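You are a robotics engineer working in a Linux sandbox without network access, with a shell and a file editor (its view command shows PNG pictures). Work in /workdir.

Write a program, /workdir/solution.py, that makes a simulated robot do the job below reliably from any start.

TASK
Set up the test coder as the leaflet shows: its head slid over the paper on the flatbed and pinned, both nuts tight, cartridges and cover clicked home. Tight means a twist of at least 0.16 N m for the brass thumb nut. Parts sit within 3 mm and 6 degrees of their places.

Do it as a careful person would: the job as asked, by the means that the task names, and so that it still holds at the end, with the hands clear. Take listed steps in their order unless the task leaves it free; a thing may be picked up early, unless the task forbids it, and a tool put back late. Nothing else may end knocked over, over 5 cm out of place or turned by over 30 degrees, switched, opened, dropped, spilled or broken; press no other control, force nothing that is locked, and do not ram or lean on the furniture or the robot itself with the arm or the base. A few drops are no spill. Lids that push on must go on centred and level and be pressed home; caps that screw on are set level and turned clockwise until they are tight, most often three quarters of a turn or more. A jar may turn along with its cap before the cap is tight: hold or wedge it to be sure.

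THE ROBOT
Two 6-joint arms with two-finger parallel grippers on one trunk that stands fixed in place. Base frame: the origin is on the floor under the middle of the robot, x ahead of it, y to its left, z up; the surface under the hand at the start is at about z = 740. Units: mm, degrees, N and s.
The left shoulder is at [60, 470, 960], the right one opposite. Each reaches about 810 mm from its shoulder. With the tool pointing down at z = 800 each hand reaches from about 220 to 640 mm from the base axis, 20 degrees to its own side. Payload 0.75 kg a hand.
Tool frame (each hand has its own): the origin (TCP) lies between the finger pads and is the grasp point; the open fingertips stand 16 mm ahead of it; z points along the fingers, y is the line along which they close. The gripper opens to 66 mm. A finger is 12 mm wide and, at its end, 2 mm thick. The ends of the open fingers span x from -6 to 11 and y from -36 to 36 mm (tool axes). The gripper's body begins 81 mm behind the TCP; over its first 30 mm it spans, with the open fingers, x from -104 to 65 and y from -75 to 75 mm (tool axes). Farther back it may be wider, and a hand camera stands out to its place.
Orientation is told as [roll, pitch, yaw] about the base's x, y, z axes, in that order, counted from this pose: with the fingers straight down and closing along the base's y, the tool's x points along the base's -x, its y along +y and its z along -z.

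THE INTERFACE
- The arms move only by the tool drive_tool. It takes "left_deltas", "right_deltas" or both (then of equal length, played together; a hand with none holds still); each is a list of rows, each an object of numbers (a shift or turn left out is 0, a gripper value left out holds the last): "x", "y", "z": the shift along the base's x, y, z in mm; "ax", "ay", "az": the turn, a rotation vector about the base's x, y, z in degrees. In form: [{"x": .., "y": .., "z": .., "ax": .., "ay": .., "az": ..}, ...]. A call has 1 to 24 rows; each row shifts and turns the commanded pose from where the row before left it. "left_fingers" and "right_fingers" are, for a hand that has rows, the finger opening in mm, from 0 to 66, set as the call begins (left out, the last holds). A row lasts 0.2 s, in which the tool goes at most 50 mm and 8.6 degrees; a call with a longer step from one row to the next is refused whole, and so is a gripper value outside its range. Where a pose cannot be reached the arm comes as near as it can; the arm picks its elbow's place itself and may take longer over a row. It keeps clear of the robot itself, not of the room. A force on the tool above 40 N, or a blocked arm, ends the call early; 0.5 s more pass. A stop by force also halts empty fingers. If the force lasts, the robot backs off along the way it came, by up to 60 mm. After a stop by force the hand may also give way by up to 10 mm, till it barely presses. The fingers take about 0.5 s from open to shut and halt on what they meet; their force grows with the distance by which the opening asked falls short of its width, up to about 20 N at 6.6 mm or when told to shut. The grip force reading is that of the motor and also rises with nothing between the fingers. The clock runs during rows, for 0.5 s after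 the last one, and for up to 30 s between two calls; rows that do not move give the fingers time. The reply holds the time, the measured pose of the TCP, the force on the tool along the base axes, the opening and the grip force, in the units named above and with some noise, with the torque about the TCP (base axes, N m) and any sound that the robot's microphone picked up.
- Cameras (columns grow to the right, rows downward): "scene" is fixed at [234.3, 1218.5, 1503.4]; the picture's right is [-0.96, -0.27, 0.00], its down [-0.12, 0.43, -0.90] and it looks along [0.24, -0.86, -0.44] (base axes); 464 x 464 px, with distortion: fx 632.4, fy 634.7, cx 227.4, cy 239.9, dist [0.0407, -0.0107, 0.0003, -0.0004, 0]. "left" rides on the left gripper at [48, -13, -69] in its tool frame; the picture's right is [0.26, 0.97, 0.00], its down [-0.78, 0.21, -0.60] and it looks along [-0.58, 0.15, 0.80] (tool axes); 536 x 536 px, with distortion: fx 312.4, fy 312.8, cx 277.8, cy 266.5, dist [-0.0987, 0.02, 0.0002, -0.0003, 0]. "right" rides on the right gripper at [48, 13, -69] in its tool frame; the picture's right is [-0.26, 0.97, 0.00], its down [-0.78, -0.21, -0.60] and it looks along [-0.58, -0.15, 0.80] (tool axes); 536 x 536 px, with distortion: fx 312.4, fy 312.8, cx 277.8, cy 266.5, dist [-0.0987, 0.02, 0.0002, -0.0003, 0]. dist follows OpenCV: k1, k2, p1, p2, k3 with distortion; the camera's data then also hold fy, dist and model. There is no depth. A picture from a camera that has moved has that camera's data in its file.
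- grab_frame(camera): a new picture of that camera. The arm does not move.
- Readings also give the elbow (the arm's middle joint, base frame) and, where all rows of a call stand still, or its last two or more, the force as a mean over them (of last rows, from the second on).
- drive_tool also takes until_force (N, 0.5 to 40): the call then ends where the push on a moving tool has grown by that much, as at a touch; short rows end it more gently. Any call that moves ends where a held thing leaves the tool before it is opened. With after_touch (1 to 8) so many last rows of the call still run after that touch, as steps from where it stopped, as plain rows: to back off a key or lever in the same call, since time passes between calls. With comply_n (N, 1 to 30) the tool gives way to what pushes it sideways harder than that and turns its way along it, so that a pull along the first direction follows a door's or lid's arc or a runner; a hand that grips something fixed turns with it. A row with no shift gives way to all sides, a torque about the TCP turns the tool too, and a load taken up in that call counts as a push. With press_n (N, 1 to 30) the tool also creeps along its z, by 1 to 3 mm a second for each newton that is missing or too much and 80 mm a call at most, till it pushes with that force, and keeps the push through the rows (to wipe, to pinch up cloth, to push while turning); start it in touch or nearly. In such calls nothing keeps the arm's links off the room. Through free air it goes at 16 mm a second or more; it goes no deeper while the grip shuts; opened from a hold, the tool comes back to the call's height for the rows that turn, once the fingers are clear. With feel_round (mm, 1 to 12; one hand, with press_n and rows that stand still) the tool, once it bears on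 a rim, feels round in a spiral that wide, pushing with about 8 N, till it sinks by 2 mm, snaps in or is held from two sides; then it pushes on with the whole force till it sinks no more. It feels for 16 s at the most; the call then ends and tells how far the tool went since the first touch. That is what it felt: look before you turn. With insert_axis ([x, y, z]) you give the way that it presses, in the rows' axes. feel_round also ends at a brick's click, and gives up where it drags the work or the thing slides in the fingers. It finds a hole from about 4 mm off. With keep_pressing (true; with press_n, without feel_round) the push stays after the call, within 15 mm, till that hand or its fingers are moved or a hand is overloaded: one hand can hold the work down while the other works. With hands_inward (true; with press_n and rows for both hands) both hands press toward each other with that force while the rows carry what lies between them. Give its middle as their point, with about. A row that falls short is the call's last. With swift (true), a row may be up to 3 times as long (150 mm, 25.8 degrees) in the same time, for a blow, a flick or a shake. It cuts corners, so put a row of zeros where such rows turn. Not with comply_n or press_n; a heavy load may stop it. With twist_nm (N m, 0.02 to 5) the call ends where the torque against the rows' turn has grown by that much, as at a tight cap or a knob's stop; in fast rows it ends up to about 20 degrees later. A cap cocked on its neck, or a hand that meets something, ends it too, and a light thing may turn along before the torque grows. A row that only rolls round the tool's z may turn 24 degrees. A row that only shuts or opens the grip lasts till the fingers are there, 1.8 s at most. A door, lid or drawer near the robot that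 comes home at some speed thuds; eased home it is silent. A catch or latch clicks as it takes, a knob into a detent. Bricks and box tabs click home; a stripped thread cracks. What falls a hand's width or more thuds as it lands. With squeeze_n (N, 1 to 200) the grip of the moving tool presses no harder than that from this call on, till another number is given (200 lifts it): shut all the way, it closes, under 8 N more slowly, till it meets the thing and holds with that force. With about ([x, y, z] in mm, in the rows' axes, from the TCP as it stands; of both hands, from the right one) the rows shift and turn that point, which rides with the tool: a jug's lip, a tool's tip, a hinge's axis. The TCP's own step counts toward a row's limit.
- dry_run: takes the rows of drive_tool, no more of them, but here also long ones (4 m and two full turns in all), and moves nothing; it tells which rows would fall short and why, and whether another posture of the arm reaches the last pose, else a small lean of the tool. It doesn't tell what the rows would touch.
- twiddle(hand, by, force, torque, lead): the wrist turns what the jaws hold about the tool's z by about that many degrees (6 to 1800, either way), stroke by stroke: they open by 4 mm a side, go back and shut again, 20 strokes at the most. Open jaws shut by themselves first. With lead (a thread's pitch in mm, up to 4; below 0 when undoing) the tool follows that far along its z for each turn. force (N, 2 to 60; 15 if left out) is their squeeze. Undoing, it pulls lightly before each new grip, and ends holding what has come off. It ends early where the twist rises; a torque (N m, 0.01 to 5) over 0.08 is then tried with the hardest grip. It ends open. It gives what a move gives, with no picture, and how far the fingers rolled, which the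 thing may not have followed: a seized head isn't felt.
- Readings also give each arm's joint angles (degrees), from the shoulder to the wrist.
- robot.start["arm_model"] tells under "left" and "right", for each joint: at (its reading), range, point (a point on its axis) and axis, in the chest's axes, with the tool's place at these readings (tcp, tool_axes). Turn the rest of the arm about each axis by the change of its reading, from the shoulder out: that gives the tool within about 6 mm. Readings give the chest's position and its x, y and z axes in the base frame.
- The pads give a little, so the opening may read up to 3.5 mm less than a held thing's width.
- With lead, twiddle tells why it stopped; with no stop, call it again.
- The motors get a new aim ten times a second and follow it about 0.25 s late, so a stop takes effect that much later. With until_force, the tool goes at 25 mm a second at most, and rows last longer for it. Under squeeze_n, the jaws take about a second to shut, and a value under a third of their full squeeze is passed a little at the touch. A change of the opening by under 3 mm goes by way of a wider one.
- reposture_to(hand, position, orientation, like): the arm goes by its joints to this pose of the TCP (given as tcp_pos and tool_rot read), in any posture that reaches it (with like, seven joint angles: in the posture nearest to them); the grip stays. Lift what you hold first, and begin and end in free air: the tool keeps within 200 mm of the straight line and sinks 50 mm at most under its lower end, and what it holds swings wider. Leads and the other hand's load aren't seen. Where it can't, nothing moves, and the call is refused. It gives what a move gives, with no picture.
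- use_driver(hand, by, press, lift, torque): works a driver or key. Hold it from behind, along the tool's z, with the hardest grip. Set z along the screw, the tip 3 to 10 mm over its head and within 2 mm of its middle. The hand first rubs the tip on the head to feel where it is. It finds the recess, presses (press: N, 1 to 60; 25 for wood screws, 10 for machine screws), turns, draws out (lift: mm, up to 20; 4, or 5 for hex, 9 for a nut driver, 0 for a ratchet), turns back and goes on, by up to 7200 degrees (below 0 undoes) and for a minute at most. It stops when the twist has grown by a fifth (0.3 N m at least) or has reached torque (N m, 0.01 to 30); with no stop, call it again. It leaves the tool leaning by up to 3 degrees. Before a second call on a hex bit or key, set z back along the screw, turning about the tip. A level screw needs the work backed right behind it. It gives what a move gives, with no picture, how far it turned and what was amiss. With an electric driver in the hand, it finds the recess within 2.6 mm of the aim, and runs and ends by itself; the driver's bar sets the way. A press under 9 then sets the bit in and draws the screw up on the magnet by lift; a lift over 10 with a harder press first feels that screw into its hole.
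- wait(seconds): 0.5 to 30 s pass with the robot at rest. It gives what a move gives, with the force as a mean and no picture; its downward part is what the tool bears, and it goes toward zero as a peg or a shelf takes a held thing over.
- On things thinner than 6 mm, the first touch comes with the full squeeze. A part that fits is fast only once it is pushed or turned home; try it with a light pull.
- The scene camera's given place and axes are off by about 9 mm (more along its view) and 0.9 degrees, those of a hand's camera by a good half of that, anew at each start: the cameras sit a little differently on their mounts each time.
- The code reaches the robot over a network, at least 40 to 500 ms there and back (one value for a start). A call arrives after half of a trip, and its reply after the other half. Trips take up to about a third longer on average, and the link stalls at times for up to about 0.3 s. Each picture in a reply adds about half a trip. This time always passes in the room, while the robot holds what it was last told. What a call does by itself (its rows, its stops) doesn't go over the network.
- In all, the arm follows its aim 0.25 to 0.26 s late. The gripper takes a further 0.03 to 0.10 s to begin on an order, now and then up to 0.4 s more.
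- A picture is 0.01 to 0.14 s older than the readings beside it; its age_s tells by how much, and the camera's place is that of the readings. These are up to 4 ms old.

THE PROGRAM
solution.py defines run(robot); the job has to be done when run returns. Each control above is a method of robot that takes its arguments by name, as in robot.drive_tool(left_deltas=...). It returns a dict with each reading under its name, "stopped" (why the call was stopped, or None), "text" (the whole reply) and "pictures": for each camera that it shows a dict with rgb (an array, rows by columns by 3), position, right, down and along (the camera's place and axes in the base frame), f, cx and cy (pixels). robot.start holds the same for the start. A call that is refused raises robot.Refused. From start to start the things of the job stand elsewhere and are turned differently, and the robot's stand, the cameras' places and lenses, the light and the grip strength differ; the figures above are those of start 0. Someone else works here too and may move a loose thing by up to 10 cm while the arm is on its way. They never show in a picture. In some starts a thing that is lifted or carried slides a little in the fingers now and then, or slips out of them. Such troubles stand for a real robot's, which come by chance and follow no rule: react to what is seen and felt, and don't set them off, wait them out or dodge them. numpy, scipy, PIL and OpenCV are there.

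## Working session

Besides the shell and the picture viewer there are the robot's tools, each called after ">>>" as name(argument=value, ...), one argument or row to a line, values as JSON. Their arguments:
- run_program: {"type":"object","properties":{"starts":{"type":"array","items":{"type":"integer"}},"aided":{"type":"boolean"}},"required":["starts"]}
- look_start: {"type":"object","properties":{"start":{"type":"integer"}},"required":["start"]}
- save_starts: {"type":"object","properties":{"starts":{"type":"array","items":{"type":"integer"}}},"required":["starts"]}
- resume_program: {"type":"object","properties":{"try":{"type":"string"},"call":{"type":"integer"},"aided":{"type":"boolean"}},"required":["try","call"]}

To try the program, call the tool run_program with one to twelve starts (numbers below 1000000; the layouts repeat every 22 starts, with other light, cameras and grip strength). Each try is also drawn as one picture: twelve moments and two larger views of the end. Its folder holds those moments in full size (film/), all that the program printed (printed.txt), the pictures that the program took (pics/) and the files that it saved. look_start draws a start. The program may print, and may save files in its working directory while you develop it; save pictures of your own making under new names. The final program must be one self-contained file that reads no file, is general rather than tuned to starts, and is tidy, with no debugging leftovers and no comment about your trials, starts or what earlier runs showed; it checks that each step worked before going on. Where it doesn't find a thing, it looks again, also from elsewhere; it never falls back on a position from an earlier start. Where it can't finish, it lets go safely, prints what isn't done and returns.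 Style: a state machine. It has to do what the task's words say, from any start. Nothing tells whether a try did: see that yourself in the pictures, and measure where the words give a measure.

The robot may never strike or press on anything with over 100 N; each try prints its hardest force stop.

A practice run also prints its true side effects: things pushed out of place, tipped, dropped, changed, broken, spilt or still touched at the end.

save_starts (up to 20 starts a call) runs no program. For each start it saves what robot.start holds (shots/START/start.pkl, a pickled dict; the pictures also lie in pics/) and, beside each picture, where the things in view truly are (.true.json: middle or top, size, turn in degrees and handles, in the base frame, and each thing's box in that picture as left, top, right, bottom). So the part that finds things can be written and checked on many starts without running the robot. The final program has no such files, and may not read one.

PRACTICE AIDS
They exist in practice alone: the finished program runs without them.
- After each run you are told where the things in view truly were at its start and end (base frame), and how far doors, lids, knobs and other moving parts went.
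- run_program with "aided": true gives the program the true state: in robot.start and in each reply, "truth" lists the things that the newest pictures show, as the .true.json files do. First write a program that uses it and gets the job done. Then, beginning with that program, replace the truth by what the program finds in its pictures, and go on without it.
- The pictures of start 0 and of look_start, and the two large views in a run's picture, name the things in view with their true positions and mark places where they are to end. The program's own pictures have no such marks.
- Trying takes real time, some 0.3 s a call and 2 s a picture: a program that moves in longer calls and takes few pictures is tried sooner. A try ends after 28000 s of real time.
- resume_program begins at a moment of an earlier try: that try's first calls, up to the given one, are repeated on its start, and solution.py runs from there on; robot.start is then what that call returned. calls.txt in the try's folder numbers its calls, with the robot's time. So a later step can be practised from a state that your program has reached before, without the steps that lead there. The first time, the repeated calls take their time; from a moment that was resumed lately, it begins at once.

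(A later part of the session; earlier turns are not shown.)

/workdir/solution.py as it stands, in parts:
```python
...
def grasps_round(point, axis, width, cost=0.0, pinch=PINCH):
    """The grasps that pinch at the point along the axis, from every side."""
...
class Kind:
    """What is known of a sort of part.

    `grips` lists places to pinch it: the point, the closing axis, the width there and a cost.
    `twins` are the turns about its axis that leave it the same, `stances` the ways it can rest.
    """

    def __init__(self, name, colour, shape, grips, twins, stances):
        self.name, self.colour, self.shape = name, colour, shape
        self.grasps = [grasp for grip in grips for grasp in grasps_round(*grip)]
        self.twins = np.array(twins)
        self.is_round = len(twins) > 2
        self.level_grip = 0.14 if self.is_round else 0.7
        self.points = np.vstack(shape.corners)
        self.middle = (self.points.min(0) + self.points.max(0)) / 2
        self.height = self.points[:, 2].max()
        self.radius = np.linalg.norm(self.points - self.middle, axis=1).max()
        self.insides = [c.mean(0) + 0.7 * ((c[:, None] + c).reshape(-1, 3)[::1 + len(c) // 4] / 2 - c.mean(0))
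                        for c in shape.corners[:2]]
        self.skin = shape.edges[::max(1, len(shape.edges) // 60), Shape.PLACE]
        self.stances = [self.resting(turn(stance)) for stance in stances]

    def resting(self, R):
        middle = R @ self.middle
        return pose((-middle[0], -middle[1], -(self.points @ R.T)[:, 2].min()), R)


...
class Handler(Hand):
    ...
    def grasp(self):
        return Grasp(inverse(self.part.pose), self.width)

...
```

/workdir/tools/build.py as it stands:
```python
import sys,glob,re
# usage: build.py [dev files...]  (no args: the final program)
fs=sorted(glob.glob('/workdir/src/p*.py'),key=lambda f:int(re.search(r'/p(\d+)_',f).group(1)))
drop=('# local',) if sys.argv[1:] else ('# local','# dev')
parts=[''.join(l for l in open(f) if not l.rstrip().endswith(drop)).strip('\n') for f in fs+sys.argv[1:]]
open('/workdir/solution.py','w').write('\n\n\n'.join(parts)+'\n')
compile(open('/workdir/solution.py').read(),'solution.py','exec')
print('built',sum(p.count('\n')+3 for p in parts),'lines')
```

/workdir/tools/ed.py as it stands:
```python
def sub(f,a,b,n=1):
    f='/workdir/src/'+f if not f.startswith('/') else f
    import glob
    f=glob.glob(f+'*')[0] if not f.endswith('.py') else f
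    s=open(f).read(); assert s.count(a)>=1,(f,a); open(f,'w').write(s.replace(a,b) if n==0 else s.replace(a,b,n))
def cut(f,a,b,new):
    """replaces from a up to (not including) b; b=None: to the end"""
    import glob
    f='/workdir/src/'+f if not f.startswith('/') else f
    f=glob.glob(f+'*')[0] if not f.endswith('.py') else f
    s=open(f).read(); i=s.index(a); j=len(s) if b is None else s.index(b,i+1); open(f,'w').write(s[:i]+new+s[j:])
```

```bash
            room[reached] = self.scene.obstacles().room(self, q[reached], self.opening, self.load())
        self.leave(distance * ways[np.argmax(np.minimum(room, 4).sum(1) - 0.2 * np.arange(len(ways)))])

    def leave(self, way):
        self.glide(shifted(self.tool, way), 10.0, free=False, rest=0)

''')
# ---- p11
cut('p11_','    def check_hold(','    def over(','''    def send(self, *rows, **options):
        """Plays the rows, and then makes sure that a held part is still between the fingers."""
        is_played = super().send(*rows, **options)
        if self.part is not None and self.opening < max(self.width - 7, self.width / 3):
            part, self.part = self.part, None
            raise Missing(part, apply(self.tool, part.middle))
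        return is_played

    def room_at(self, tool, opening, part):
        q = self.joints(tool)
        return self.scene.obstacles(part).room(self, q[None], opening)[0] if np.isfinite(q).all() else -np.inf

    def line_up(self, part, move):
        """Goes over a part and looks at it. Gives the corrected grasp pose, or None if the move no longer fits."""
        before = part.pose
        self.travel(self.joints(shifted(move.tool, move.way)), move.opening)
        if not self.sees(self.look(), part):
            raise Missing(part, part.middle)
        goal = part.pose @ inverse(before) @ move.tool
        needed = min(0.5, self.room_at(move.tool, move.opening, part) - 0.7)
        is_near = np.linalg.norm(apply(goal, PINCH) - apply(move.tool, PINCH)) < 7 and angle_between(goal[:3, 1], move.tool[:3, 1]) < 12
        return goal if is_near and self.room_at(goal, move.opening, part) > needed else None

    def pick(self, part, move, goal):
        """Comes down round a part, shuts the fingers on it and lifts it."""
        is_tight = min(self.room_at(goal, move.opening, part), (move.opening - move.grasp.width) / 4) < 2.6
        self.glide(shifted(goal, 0.3 * move.way))
        self.glide(shifted(goal, (0.17 if is_tight else 0.1) * move.way), 5.0)
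        if is_tight:
            self.glide(shifted(goal, 0.07 * move.way), 2.0)
        self.glide(goal, 3.0, free=False)
        say('  pick miss3', self.miss(goal), 'tight' * bool(is_tight), self.force)  # dev
        if self.miss(goal)[2] > 1.0:
            self.glide(goal, 2.0, free=False)
            say('  pick miss4', self.miss(goal), self.force)  # dev
        off = (inverse(goal) @ self.tool @ np.r_[PINCH, 1])[:3] - PINCH
        self.set_fingers(0)
        width = move.grasp.width
        say('  shut', round(self.opening, 1), 'of', width)  # dev
        if not width - 6 < self.opening < width + (12 if move.grasp.is_rough else 4):
            self.set_fingers(move.opening)
            self.leave(move.way)
            raise Trouble("the " + part.kind.name + " did not come between the fingers")
        self.part, self.grip, self.width, self.held_share, part.holder = part, move.grasp, width, 0.0, self
        part.pose = shifted(inverse(move.grasp.pose), -off * (1, 0, 1))
        if not move.grasp.is_rough:
            self.fit_held(self.snap())
        if move.grasp.is_rough or part.is_lodged:
            self.leave(HOVER * EZ if part.is_lodged else move.way)
        else:
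            self.withdraw()
        part.is_lodged = False
        self.look()

''')
sub('p11_','''        part = self.part
        self.travel(self.joints(self.over(move.place, 30)))
        self.check_hold()
''','''        self.travel(self.joints(self.over(move.place, 30)))
''')
sub('p11_','''        part.restings += 1
''','')
sub('p11_','''        self.set_fingers(self.width + LET_GO)''','''        self.set_fingers(max(self.opening, self.width) + LET_GO)''')
cut('p11_','    def lift_off(','    def press_home','''    def lift_off(self, place, height):
        self.glide(raised(self.tool, height - self.height(place)), 5.0, free=False)

''')
cut('p11_','    def fit(self','    def measure_head','''    def fit(self, seat, place):
        """Puts the held part into its seat and lets go of it; a nut is only started on its thread."""
        self.travel(self.joints(self.over(place, seat.lead + 15)))
        self.look()
        self.has_clicked = False
        for way in (None, *DIAGONALS[:2], None, *DIAGONALS[2:], None):
            if (self.start_thread(place, seat.lead) if seat.kind is NUT
                    else self.enter(place, seat.lead, way) and self.press_home(place, seat.clicks)):
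                self.part.seat = seat
                self.ease()
                self.let_go(place)
                return
            self.lift_off(place, seat.lead + 15)
        raise Trouble("the " + seat.name + " does not go in")

    def unwind(self):
        """Rolls the wrist back to where a stroke begins."""
        self.roll(-STROKE / 2 - self.side * self.q[5])

    def start_thread(self, place, lead):
        """Sets the nut on its stud, turns it and tells whether the thread holds against a light pull."""
        self.unwind()
        place = place @ spin(turn_of(inverse(place) @ self.tool @ self.part.pose)[2])
        self.come_down(place, lead)
        self.bear_down((lead - 0.7) * EZ - self.offset(place), 3.0, 0.7 * SPIRAL)
        say('  NUT on', self.offset(place), self.force)  # dev
        self.roll(STROKE)
        height = self.height(place)
        say('  NUT turned', self.offset(place), self.force)  # dev
        self.glide(raised(self.tool, 6), 2.0, free=False)
        say('  NUT pulled', self.offset(place), self.force)  # dev
        return self.height(place) < height + 3

    def come_round(self, place, height):
        """Brings the open fingers round a nut with the wrist rolled back, their tips this high over its foot."""
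        def goal(above):
            upright = turn_onto(self.tool[:3, 2], -EZ) @ self.tool[:3, :3]
            return pose(place[:3, 3] + (TIP[2] + height + above) * EZ, upright)

        self.set_fingers(self.width + 16)
        self.glide(goal(12), 5.0, rest=0)
        self.unwind()
        self.look()
        self.glide(goal(4), 4.0)
        self.glide(goal(0), 3.0)
        say('  regrip', self.miss(goal(0), PINCH * EZ), self.force)  # dev
        if not self.settle(goal(0), 1.3, PINCH * EZ):
            raise Trouble("the hand does not come round the nut")

    def tighten(self, place):
        """Turns a started nut, stroke by stroke, until it has twice held against the twist."""
        turned, stops = STROKE, 0
        for _ in range(16):
            self.come_round(place, max(7.5, 12 - turned / 360))
            before, is_near = self.q[5], stops > 0 or turned > 1400
            self.roll(*((170, 9.0) if is_near else (STROKE, ROW_ROLL)), fingers=0, twist_nm=NUT_TWIST)
            stroke = abs(self.q[5] - before)
            say('  STROKE', round(stroke), round(turned), apply(self.tool, TIP[2] * EZ) - place[:3, 3], self.force, 'twist %.2f' % self.twist, round(self.opening, 1), str(self.reply['stopped'])[:60], nut_truth(self))  # dev
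            if abs(self.opening - self.width) > 6:
                raise Trouble("the nut is not between the fingers")
            stops = stops + 1 if "torque" in str(self.reply["stopped"]) else 0
            turned += stroke
            if stops > 1 and stroke < 70:
                nut_probe(self)  # dev
                self.set_fingers(self.width + 16)
                self.withdraw()
                return
        raise Trouble("the nut does not come tight")

    def check_seated(self, part):
        """Looks whether a part that was let go lies home; if it is stuck higher, it counts as loose again."""
        seat, views = part.seat, []
        for _ in range(2):
            self.withdraw()
            views.append(self.look())
            fit, excess = fit_seated(views, seat, part.pose, self.scene.coder().solids + self.screens(part))
            say('  SEATED %.2f %.0f excess %.1f' % (fit.share, fit.expected, excess))  # dev
            if fit.share > 0.55 and excess < 2.3:
                return
        if fit.share < 0.35 and fit.expected > 40:
            raise Missing(part, part.middle)
        if excess > 2.3:
            part.pose, part.seat, part.is_lodged = fit.pose, None, True
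            raise Trouble("the " + seat.name + " is not home")

''')
EOF
cat > src/p12_job.py <<'EOF'
from p11_handling import *  # local
# ---------------------------------------------------------------------------------------------
# The job, as a state machine. Each state is a method that returns the next state.
# ---------------------------------------------------------------------------------------------

REGRASP_COST, ROUGH_COST, HOPELESS = 3.0, 4.0, 50.0
MOST_TROUBLES, MOST_RESTINGS, MOST_SLIDES = 8, 8, 10
WITHIN_REACH = np.array([(170.0, 780.0), (-720.0, 740.0)])
HEAD_GRIPS = (((RAIL_X, 0, 116), EX, 40, 0.5), ((HOLDER_X, 31, 60), EX, 49), ((HOLDER_X, -31, 60), EX, 49),
              ((HOLDER_X, RING_Y, 60), EX, 29))
HEAD_GRASPS = [grasp for grip in HEAD_GRIPS for grasp in grasps_round(*grip) if grasp.pose[2, 2] < -0.3]


def cells_of(area, pitch):
    """Points just above the table or the flatbed, all over an area."""
    cells = grid(*(np.arange(low, high + 1, pitch) for low, high in area), [12])
    return cells + np.outer(ground(cells), EZ)


class Job:
    def __init__(self, robot):
        self.robot, self.scene = robot, Scene()
        self.hands = [Handler(robot, name, self.scene) for name in ("left", "right")]
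        self.hands[0].other, self.hands[1].other = self.hands[::-1]
        self.seat, self.part, self.move = None, None, NO_MOVE
        self.is_direct, self.stance = False, None
        self.lost_at = None
        self.unchecked = [seat for seat in SEATS if seat.is_on_head]
        self.tried = []
        self.troubles, self.restings, self.slides = (collections.Counter() for _ in range(3))

    def run(self):
        state = self.survey
        while state is not None:
            say('STATE', state.__name__, 'cpu %.0f' % time.process_time())  # dev
            try:
                state = state()
            except (Trouble, self.robot.Refused) as trouble:
                say('TROUBLE', trouble)  # dev
                state = self.after(trouble, state)

    def after(self, trouble, state):
        """The state that follows a trouble."""
        if isinstance(trouble, Missing):
            self.scene.parts.remove(trouble.part)
            self.lost_at = trouble.place
        self.troubles[self.seat] += 1
        if self.troubles[self.seat] <= MOST_TROUBLES and state != self.survey:
            return self.recover
        print("Giving up:", trouble)
        return self.report if state == self.give_up else self.give_up

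    def survey(self):
        """Finds the coder, calibrates both arms against it and finds the loose parts."""
        scene, left = self.scene, self.hands[0]
        views = {hand: [hand.view_of(self.robot.start["pictures"][hand.name])] for hand in self.hands}
        for hand in self.hands:
            hand.find_own_mount(views[hand])
        if not left.find_coder(views[left][0]):
            for posture in left.outlooks(330)[::7]:
                left.travel(posture, OPEN)
                if left.find_coder(left.snap()):
                    break
            else:
                raise Trouble("the coder is not to be seen")
        scene.is_found = True
        left.other.calibration.place(left.calibration.base)
        area = WITHIN_REACH + left.calibration.base[:2, 3:]
        cells = cells_of(area + ((70, -40), (80, -60)), 33)
        need = np.full(len(cells), 2.0)
        for hand in self.hands:
            for view in itertools.islice(hand.look_round(cells, need), 6):
                views[hand].append(view)
                if scene.leaflet is None and len(views[hand]) > 3:
                    leaflet, match = find_leaflet(views[hand], scene.coder())
                    scene.leaflet = leaflet if match > 0.6 else None
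            hand.set_fingers(24)
            views[hand].append(hand.look())
            hand.find_own_mount(views[hand])
            for view in views[hand]:
                view.pose = hand.calibration.tool(view.q) @ hand.calibration.mount
            hand.table_tone[:] = table_tone(views[hand], cells - 11 * EZ, scene.coder().solids + scene.solids())
        views = views[left] + views[left.other]
        scene.table = table_extent(views, scene, area)
        scene.parts.append(Part(ROLLER, ROLLER_IN_RACK))
        find_parts(views, scene, scene.table)
        say('table', scene.table.ravel(), 'leaflet', None if scene.leaflet is None else to_vector(scene.leaflet), [(p.kind.name, p.middle) for p in scene.parts])  # dev
        return self.choose

    def open_seats(self):
        parts = [self.scene.part_in(seat) for seat in SEATS]
        return [seat for seat, part in zip(SEATS, parts) if part is None or part.needs_turning]

    def choose(self):
        """Goes on with the first of the leaflet's steps that is not done."""
        scene = self.scene
        if not self.open_seats():
            return self.inspect
        self.seat = self.open_seats()[0]
        if self.lost_at is not None:
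            return self.search
        if scene.part_in(self.seat) is not None:
            return self.tighten
        if self.seat.kind is PIN and abs(scene.head_y) > 1:
            return self.look_ahead if self.unchecked else self.slide
        return self.fetch if scene.loose(self.seat.kind) else self.search

    def search(self):
        """Looks for a missing part: where it was lost first, then all over the table."""
        scene, count = self.scene, len(self.scene.parts)
        areas = [(scene.table, 33, 300), (scene.table, 33, 230)]
        if self.lost_at is not None:
            near = np.clip(self.lost_at[:2, None] + (-140, 140), scene.table[:, :1], scene.table[:, 1:])
            areas.insert(0, (near, 16, 220))
        self.lost_at = None

        def is_over():
            return len(scene.parts) > count and (scene.loose(self.seat.kind) or scene.part_in(self.seat))

        for area, pitch, height in areas:
            cells, views = cells_of(area, pitch), []
            need = np.full(len(cells), 2.5)
            for hand in sorted(self.hands, key=lambda each: each.side * apply(inverse(each.calibration.base), cells).mean(0)[1]):
                for view in itertools.islice(hand.look_round(cells, need, height), 6):
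                    views.append(view)
                    if len(views) > 1:
                        find_parts(views[-4:], scene, area, witnesses=2)
                    if is_over():
                        say('found', [(p.kind.name, p.middle, p.pose[2, 2]) for p in scene.parts[count:]])  # dev
                        return self.choose
            find_parts(views, scene, area)
            find_lodged(views, scene, self.seat)
            if is_over():
                say('found late', [(p.kind.name, p.middle, p.pose[2, 2]) for p in scene.parts[count:]])  # dev
                return self.choose
        self.troubles[self.seat] += MOST_TROUBLES // 2
        raise Trouble("the " + self.seat.name + " is not to be found")

    def ways_to_seat(self, part):
        scene = self.scene.with_head_at(0) if abs(self.scene.head_y) > 1 and self.seat.is_on_head else self.scene
        obstacles, place = scene.obstacles(part), scene.place_of(self.seat)
        moves = [move for hand in self.hands for move in seat_moves(hand, obstacles, place, self.seat, part.kind.grasps)]
        if cheapest(moves).cost == np.inf:
            raise Trouble("there is no way to fit the " + self.seat.name)
        return [move for move in moves if move.cost < np.inf]

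    def ways_to_take(self, part, scene):
        """The moves that can take a part: true grasps, or else one rough grasp. What failed before costs more."""
        obstacles = scene.obstacles(part)
        moves = [move for hand in self.hands for move in pick_moves(hand, obstacles, part.kind, part.pose, part.kind.grasps)]
        moves = [move for move in moves if move.cost < np.inf]
        for move, tool in itertools.product(moves, self.tried):
            move.cost += 2.0 * (np.linalg.norm(difference(move.tool, tool) * (0.5, 0.5, 0.5, 1, 1, 1)) < 15)
        if cheapest(moves).cost > 2 * ROUGH_COST:
            rough = cheapest([rough_move(hand, obstacles, part, len(self.tried)) for hand in self.hands])
            if rough.cost + ROUGH_COST < min(cheapest(moves).cost, HOPELESS):
                return [rough]
        return moves

    def best_way_to_take(self, part, may_fit):
        """The cost of a part up to its seat, whether it gets there without a rest, and the move to take it with."""
        moves, onward = self.ways_to_take(part, self.scene), self.ways_to_seat(part)
        detour = REGRASP_COST * (1 + self.restings[self.seat])
        if not moves or moves[0].grasp.is_rough:
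            return cheapest(moves).cost + ROUGH_COST + 2 * detour, False, cheapest(moves)
        then = {(way.hand, way.grasp): way.cost for way in onward if may_fit}
        options = [(move.cost + then.get((move.hand, move.grasp), np.inf), True, move) for move in moves]
        if min(option[0] for option in options) > cheapest(onward).cost + cheapest(moves).cost + detour:
            relay = Relay(self.scene, self.scene.lasting_obstacles(part), part.kind, onward)
            for move in sorted(moves, key=lambda move: move.cost)[:70]:
                if move.cost + detour + relay.then.min() < min(option[0] for option in options):
                    options.append((move.cost + detour + relay.estimate(move.hand, move.grasp), False, move))
        return min(options, key=lambda option: option[0])

    def look_ahead(self):
        """Before the head is slid, moves out a part that it would then put out of reach."""
        scene, self.seat = self.scene, self.unchecked[0]
        for part in scene.loose(self.seat.kind) if self.restings[self.seat] + self.troubles[self.seat] < 3 else ():
            later = cheapest(self.ways_to_take(part, scene.with_head_at(0))).cost
            if later > 10 and cheapest(self.ways_to_take(part, scene)).cost < later - 2:
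                return self.fetch
        self.unchecked.pop(0)
        return self.choose

    def fetch(self):
        """Takes up a part for the seat at hand."""
        may_fit = not self.seat.is_on_head or abs(self.scene.head_y) <= 1 or not self.scene.loose(PIN)
        for attempt in range(4):
            (cost, self.is_direct, self.move), self.part = min(
                ((self.best_way_to_take(part, may_fit), part) for part in self.scene.loose(self.seat.kind)),
                key=lambda option: option[0][0])
            if cost == np.inf or self.restings[self.seat] > MOST_RESTINGS:
                self.troubles[self.seat] += MOST_TROUBLES // 2
                raise Trouble("there is no way to take the " + self.seat.name)
            say('FETCH', self.seat.kind.name, self.move.hand.name, 'cost %.1f %.1f' % (cost, self.move.cost), 'rough' if self.move.grasp.is_rough else 'direct' if self.is_direct else 'staged', 'width', self.move.grasp.width, 'lean %.0f' % angle_between(self.move.tool[:3, 2], -EZ), self.part.middle, getattr(self.move, 'trial', ''))  # dev
            self.tried.append(self.move.tool)
            goal = self.move.hand.line_up(self.part, self.move)
            if goal is not None:
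                self.stance = self.part.kind.resting(self.part.pose[:3, :3]) if self.move.grasp.is_rough else None
                self.move.hand.pick(self.part, self.move, goal)
                return self.carry
            self.tried.pop()
        raise Trouble("the " + self.seat.name + " does not lie as it seemed to")

    def carry(self):
        """Decides where the held part goes: to its seat, or to a place where it can be taken anew."""
        hand, seat, scene = self.part.holder, self.seat, self.scene
        for grasp in (hand.grasp(), hand.grip) if self.is_direct else ():
            (self.move,) = seat_moves(hand, scene.obstacles(), scene.place_of(seat), seat, [grasp])
            if self.move.cost < np.inf:
                return self.fit
        return self.rest

    def resting_move(self, hand, onward):
        relay = Relay(self.scene, self.scene.lasting_obstacles(), hand.part.kind, onward, self.stance)
        move = cheapest([relay.best_move(hand, grasp) for grasp in (hand.grasp(), hand.grip)])
        if move.cost == np.inf:
            raise Trouble("there is nowhere to set the " + hand.part.kind.name + " down")
        return move

    def rest(self):
        """Sets the held part down."""
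        hand = self.part.holder
        self.move = self.resting_move(hand, self.ways_to_seat(self.part))
        say('REST cost %.1f' % self.move.cost, to_vector(self.move.place), 'lean %.0f' % angle_between(self.move.tool[:3, 2], -EZ))  # dev
        self.restings[self.seat] += 1
        hand.set_down(self.move)
        return self.choose

    def fit(self):
        """Seats the held part. Should that fail, it is set down and taken anew."""
        say('FIT', self.seat.kind.name, 'cost %.1f' % self.move.cost, 'lean %.0f' % angle_between(self.move.tool[:3, 2], -EZ), 'q', self.move.hand.joints(self.move.tool))  # dev
        hand, self.is_direct = self.move.hand, False
        hand.fit(self.seat, self.move.place)
        self.tried.clear()
        if self.seat.clicks:
            hand.withdraw()
        elif not self.part.needs_turning:
            hand.check_seated(self.part)
        return self.choose

    def tighten(self):
        nut = self.scene.part_in(self.seat)
        hand = min(self.hands, key=lambda each: np.linalg.norm(apply(each.tool, TIP) - nut.middle))
        if np.linalg.norm((apply(hand.tool, TIP) - nut.middle) * (1, 1, 0.2)) > 15 or angle_between(hand.tool[:3, 2], -EZ) > 10:
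            move = cheapest(self.ways_to_seat(nut))
            hand, hand.width = move.hand, move.grasp.width
            hand.travel(hand.joints(raised(move.tool, HOVER)), OPEN)
        hand.tighten(nut.pose)
        nut.needs_turning = False
        return self.choose

    def slide(self):
        """Slides the head toward its place over the paper, as far as one grip allows."""
        scene, start = self.scene, self.scene.head_y
        self.slides[self.seat] += 1
        for share in (1, 0.6, 0.35) if self.slides[self.seat] <= MOST_SLIDES else ():
            target = start * (1 - share)
            move = cheapest([head_move(hand, scene, target, grasp) for hand in self.hands for grasp in HEAD_GRASPS])
            if move.cost < (7 if share == 1 else np.inf):
                say('SLIDE', move.hand.name, 'cost %.1f' % move.cost, 'to', target, 'width', move.grasp.width, 'lean %.0f' % angle_between(move.tool[:3, 2], -EZ))  # dev
                move.hand.slide_head(move, target)
                return self.choose
        self.troubles[self.seat] += MOST_TROUBLES
        raise Trouble("the head cannot be slid over the paper")

    def recover(self):
        """Gets the hands into free air after a trouble."""
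        for hand in self.hands:
            if not hand.is_parked:
                if hand.part is None:
                    hand.set_fingers(hand.opening + LET_GO)
                if apply(hand.tool, TIP)[2] < CARRIAGE_TOP + HOVER:
                    hand.withdraw()
                if self.seat.kind is PIN:
                    hand.measure_head(hand.look(with_head=False))
        return self.choose if all(hand.part is None for hand in self.hands) else self.carry

    def inspect(self):
        """Looks the finished coder over; a part that has left its seat is looked for and fitted again."""
        scene, hand = self.scene, min(self.hands, key=lambda each: each.is_parked)
        parts = [part for part in scene.parts if part.kind in (ROLLER, PIN, COVER, EYE)]
        tops = np.array([apply(part.pose, (part.kind.height + 3) * EZ) for part in parts])
        views = list(itertools.islice(hand.look_round(tops, np.full(len(tops), 2.0), 260), 2))
        for part in parts:
            fit, excess = fit_seated(views, part.seat, part.pose, scene.coder().solids + scene.solids(part))
            say('  INSPECT', part.kind.name, '%.2f %.0f excess %.1f' % (fit.share, fit.expected, excess))  # dev
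            if fit.share < 0.3 and fit.expected > 40:
                raise Missing(part, part.middle)
        return self.finish

    def finish(self):
        for hand in self.hands:
            hand.park()
        return self.report

    def give_up(self):
        """Sets down what is held and takes the hands away."""
        for hand in self.hands:
            if hand.part is not None:
                hand.set_down(self.resting_move(hand, [Move(0.0, hand, grasp=hand.grip)]))
            elif not hand.is_parked and self.scene.is_found:
                hand.set_fingers(hand.opening + LET_GO)
                hand.withdraw()
        return self.finish() if self.scene.is_found else self.report

    def report(self):
        undone = [seat.name for seat in self.open_seats()] + ["head over the paper"] * int(abs(self.scene.head_y) > 3)
        print("Not done: " + ", ".join(undone) if undone else "The coder is set up.")


def run(robot):
    Job(robot).run()
EOF
PYTHONPATH=tools python3 - <<'EOF'
from ed import *
sub('p1_','import copy\n','import collections\nimport copy\n')
sub('p8_','def rough_move(hand, obstacles, part):','def rough_move(hand, obstacles, part, seed):')
sub('p8_','default_rng(0)','default_rng(seed)')
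sub('p8_','''def free_spots(''','''def head_move(hand, scene, target, grasp):
    """The move that grips the head with this grasp, at what it costs along the way to the target."""
    opening, costs = grasp.width + 12, []
    for head_y in (target, (scene.head_y + target) / 2, scene.head_y):
        tool = shifted(grasp.pose, head_y * EY)
        if reach_costs(hand, tool[None])[0] == np.inf:
            return NO_MOVE
        costs.append(way_costs(hand, scene.with_head_at(head_y).obstacles(), tool[None], opening, HOVER * EZ)[0])
    return Move(np.mean(costs) + grasp.cost, hand, tool, HOVER * EZ, opening, grasp)


def free_spots(''')
open('/workdir/src/p9_find.py','a').write('''

def find_lodged(views, scene, seat):
    """Adds to the scene a missing part that has fallen into its seat, or part of the way in."""
    if not scene.loose(seat.kind) and scene.part_in(seat) is None:
        fit, _ = fit_seated(views, seat, scene.place_of(seat), scene.coder().solids + scene.solids())
        if fit.share > 0.62 and fit.expected > 30:
            scene.parts.append(Part(seat.kind, fit.pose))
            scene.parts[-1].is_lodged = True
''')
sub('p11_','return Grasp(inverse(self.part.pose), self.width)','return Grasp(inverse(self.part.pose), self.width, is_rough=self.grip.is_rough)')
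cut('/workdir/dev/lay.py','SEATS=',None,'')
cut('/workdir/tools/t_plan.py','def pick(','def set_down','''def line_up(s,part,move):
    s.travel(s.joints(shifted(move.tool,move.way)),move.opening); return move.tool
def pick(s,part,move,goal):
    s.part,s.width,s.grip,part.holder=part,move.grasp.width,move.grasp,s; part.pose=inverse(move.grasp.pose); s.opening=s.width
''')
sub('/workdir/tools/t_plan.py',' p.restings+=1;','')
cut('/workdir/tools/t_plan.py','def fit(','def slide','''def fit(s,seat,place):
    T=s.over(place,seat.lead+15); s.travel(s.joints(T)); p=s.part; s.part=None; p.pose,p.holder,p.seat,p.needs_turning=place,None,seat,False; s.q=s.joints(raised(T,45-seat.lead-15))
''')
cut('/workdir/tools/t_plan.py','def search','V=','''def search(s): print('   missing',s.seat.name); p=Part(s.seat.kind,s.seat.pose); p.seat=s.seat; p.needs_turning=False; s.scene.parts.append(p); return s.choose
nop=lambda *a,**k:None
Handler.line_up,Handler.pick,Handler.set_down,Handler.fit,Handler.slide_head,Handler.swing=line_up,pick,set_down,fit,slide,swing
Handler.withdraw=Handler.check_seated=Handler.set_fingers=Handler.look=Handler.measure_head=nop
Job.search=search; Job.inspect=Job.finish
''')
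sub('/workdir/tools/t_plan.py',"a[3].split()[-1],end='')","a[3].split()[-1]+('~' if a[4]=='rough' else ''),end='')")
sub('/workdir/dev/lay.py',"dict(start=","dict(Refused=KeyError,start=")
sub('/workdir/tools/t_rough.py',"rough_move(h,ob,p)","rough_move(h,ob,p,0)")
open('/workdir/dev/rec.py','a').write('''def nut_probe(h):
    if getattr(REC,'probed',0) or not REC.start.get('truth'): return
    REC.probed=1; out=[]; q0=h.q[5]
    for k in range(9):
        h.roll(0.01 if k==0 else 1.5); out.append((round(abs(h.q[5]-q0),1),h.twist,[y for z,y in nut_truth(h)]))
    say('  PROBE',*out)
''')
EOF
cd tools; (timeout 570 python3 t_plan.py 0 2 3 4 6 > /tmp/a.txt 2>&1 &  timeout 570 python3 t_plan.py 7 13 14 15 16 18 > /tmp/b.txt 2>&1; wait); cat /tmp/a.txt /tmp/b.txt | cut -c1-600
```

```text
0 [ 450. -150.] | gui R 1.0 fit 0.7 | gui R 1.0 fit 0.7 | nut R 0.8 | nut R 0.3 fit 0.3 | nut R 1.0 | nut R 0.3 fit 0.3 | rol R 0.1 fit 0.6 | slide R 1.2 49 | pin R 2.7 fit 4.9 | bla L 0.0 | bla R 0.1 fit 0.7 | blu L 0.0 | blu R 0.1 fit 0.7 | red L 3.3~ | red R 0.0 fit 0.7 | cov L 0.1 | cov R 0.1 fit 0.2 | eye R 0.0 fit 1.0The coder is set up.
 t=34
2 [400.   0.] | gui R 2.2 fit 1.0 | gui R 4.1~ | gui R 1.0 fit 0.7 | nut R 0.7 | nut L 0.3 fit 0.3 | nut R 0.4 fit 0.3 | rol R 0.1 fit 0.6 | slide L 0.4 29 | pin R 3.8 fit 3.6 | bla R 2.6~ | bla L 0.1 fit 0.9 | blu L 0.7 fit 1.4 | red L 0.3 fit 1.6 | cov L 0.4 fit 0.4 | eye R 0.6 | eye L 0.1 fit 0.3The coder is set up.
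 t=44
3 [ 400. -200.] | gui R 1.0 fit 0.7 | gui R 1.0 fit 0.7 | nut R 0.4 fit 0.3 | nut R 0.7 | nut R 0.3 fit 0.3 | rol R 0.1 fit 0.6 | slide R 0.6 29 | pin R 5.2~ | pin R 3.4 fit 3.4 | bla L 0.4 | bla R 0.0 fit 0.7 | blu L 0.0 | blu R 0.0 fit 0.7 | red R 3.8 | red R 0.0 fit 0.7 | cov L 0.1 | cov R 0.1 fit 0.2 | eye R 0.1 fit 0.3The coder is set up.
 t=45
4 [ 450. -100.] | gui R 1.0 fit 0.7 | gui R 1.0 fit 0.7 | nut R 0.4 fit 0.3 | nut R 0.4 fit 0.3 | rol R 0.1 fit 0.6 | slide L 1.6 29 | pin R 2.1 fit 5.9 | bla L 0.0 | bla R 0.1 fit 0.9 | blu L 0.0 | blu R 0.1 fit 0.9 | red L 14.3~ | red R 0.1 fit 0.9 | cov L 0.2 | cov R 0.3 fit 0.4 | eye R 0.4 | eye L 1.0 fit 1.3The coder is set up.
 t=43
6 [ 400. -100.] | gui R 1.0 fit 0.7 | gui R 4.4 fit 1.3 | nut R 0.4 fit 0.3 | nut R 0.4 fit 0.3 | rol R 0.1 fit 0.6 | slide L 1.0 29 | pin R 3.8 fit 3.6 | bla L 1.1 fit 2.4 | blu L 0.0 | blu R 0.1 fit 0.7 | red L 2.4~ | red R 0.1 fit 0.7 | cov L 0.1 | cov R 0.1 fit 0.2 | eye R 0.1 fit 1.0The coder is set up.
 t=38
7 [400. -50.] | gui R 1.0 fit 0.7 | gui R 2.2 fit 0.6 | nut R 0.4 fit 0.3 | nut R 0.4 fit 0.3 | rol R 0.1 fit 0.6 | slide L 0.5 29 | pin L 12.9~ | pin L 3.4 fit 3.4 | bla L 0.4 fit 1.6 | blu L 0.6 fit 1.9 | red L 0.1 | red R 0.3 fit 1.3 | cov L 1.0 fit 1.0 | eye R 0.1 | eye L 0.1 fit 0.4The coder is set up.
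 t=40
13 [ 450. -150.] | gui R 1.0 fit 0.7 | gui R 1.0 fit 0.7 | nut R 0.4 fit 0.3 | nut R 0.8 fit 0.3 | rol R 0.1 fit 0.6 | slide R 1.2 49 | pin R 5.0~ | pin R 3.8 fit 3.6 | bla R 0.2 fit 0.9 | blu L 0.0 | blu R 0.1 fit 0.7 | red L 0.1 | red R 0.1 fit 0.7 | cov L 0.5~ | cov R 0.1 fit 0.2 | eye R 0.0 fit 1.0The coder is set up.
 t=44
14 [ 400. -100.] | gui R 1.0 fit 0.7 | gui R 4.5 fit 1.8 | nut R 0.4 fit 0.3 | nut R 0.5 fit 0.3 | rol R 0.1 fit 0.6 | pin R 11.1~ | slide L 1.0 29 | pin R 3.4 fit 3.4 | bla L 0.1 | bla R 0.0 fit 0.7 | blu L 0.1 | blu R 0.1 fit 0.7 | red L 0.0 | red R 0.0 fit 0.7 | cov L 0.1 | cov R 0.1 fit 0.2 | eye R 0.1 fit 1.0The coder is set up.
 t=44
15 [400.   0.] | gui R 2.2 fit 1.0   missing right paper guide
 | nut R 0.7 | nut L 0.3 fit 0.3 | nut R 0.7 | nut R 0.3 fit 0.3 | rol R 0.1 fit 0.6 | slide L 0.4 29 | pin R 3.8 fit 3.6 | bla L 0.1 fit 0.9 | blu L 0.1 fit 1.4 | red L 7.9 | red R 0.1 fit 0.9 | cov L 0.4 fit 0.4 | eye R 0.0 | eye L 0.1 fit 0.3The coder is set up.
 t=29
16 [400. 200.] | gui L 1.0 fit 0.7 | gui L 4.2~ | gui L 0.7 fit 0.7 | nut R 0.4 | nut L 0.4 fit 0.3 | nut R 0.4 | nut L 0.4 fit 0.3 | rol L 1.2 fit 2.0 | slide L 0.4 29 | pin R 0.8 | pin L 3.8 fit 3.6 | bla L 0.0 fit 0.7 | blu L 0.0 fit 0.7 | red L 0.0 fit 0.7 | cov L 1.3~ | cov L 0.1 fit 0.2 | eye L 0.1 fit 0.3The coder is set up.
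 t=51
18 [450. 100.] | gui R 1.0 | gui L 2.6 fit 0.9 | gui R 2.2 fit 1.2 | nut L 0.4 fit 0.3 | nut R 0.4 | nut L 0.3 fit 0.3 | rol R 0.7 fit 1.5 | slide L 0.4 29 | pin L 3.1~ | pin L 3.4 fit 3.4 | bla L 0.0 fit 0.7 | blu L 0.2 fit 0.7 | red L 0.1 fit 0.9 | cov L 0.1 fit 0.2 | eye R 0.0 | eye L 0.3 fit 0.5The coder is set up.
 t=53
```

```bash
cd /workdir; PYTHONPATH=tools python3 - <<'EOF'
from ed import *
sub('p7_','[grasp for grip in grips for grasp in grasps_round(*grip)]','[grasp for grip in grips if grip[2] > 10 for grasp in grasps_round(*grip)]')
sub('p7_','''the width there and a cost.
''','''the width there and a cost;
    a thin place only serves for a rough grasp.
''')
EOF
python3 tools/build.py dev/rec.py; python3 -m pyflakes solution.py 2>/dev/null | head
```

```text
built 2577 lines
```

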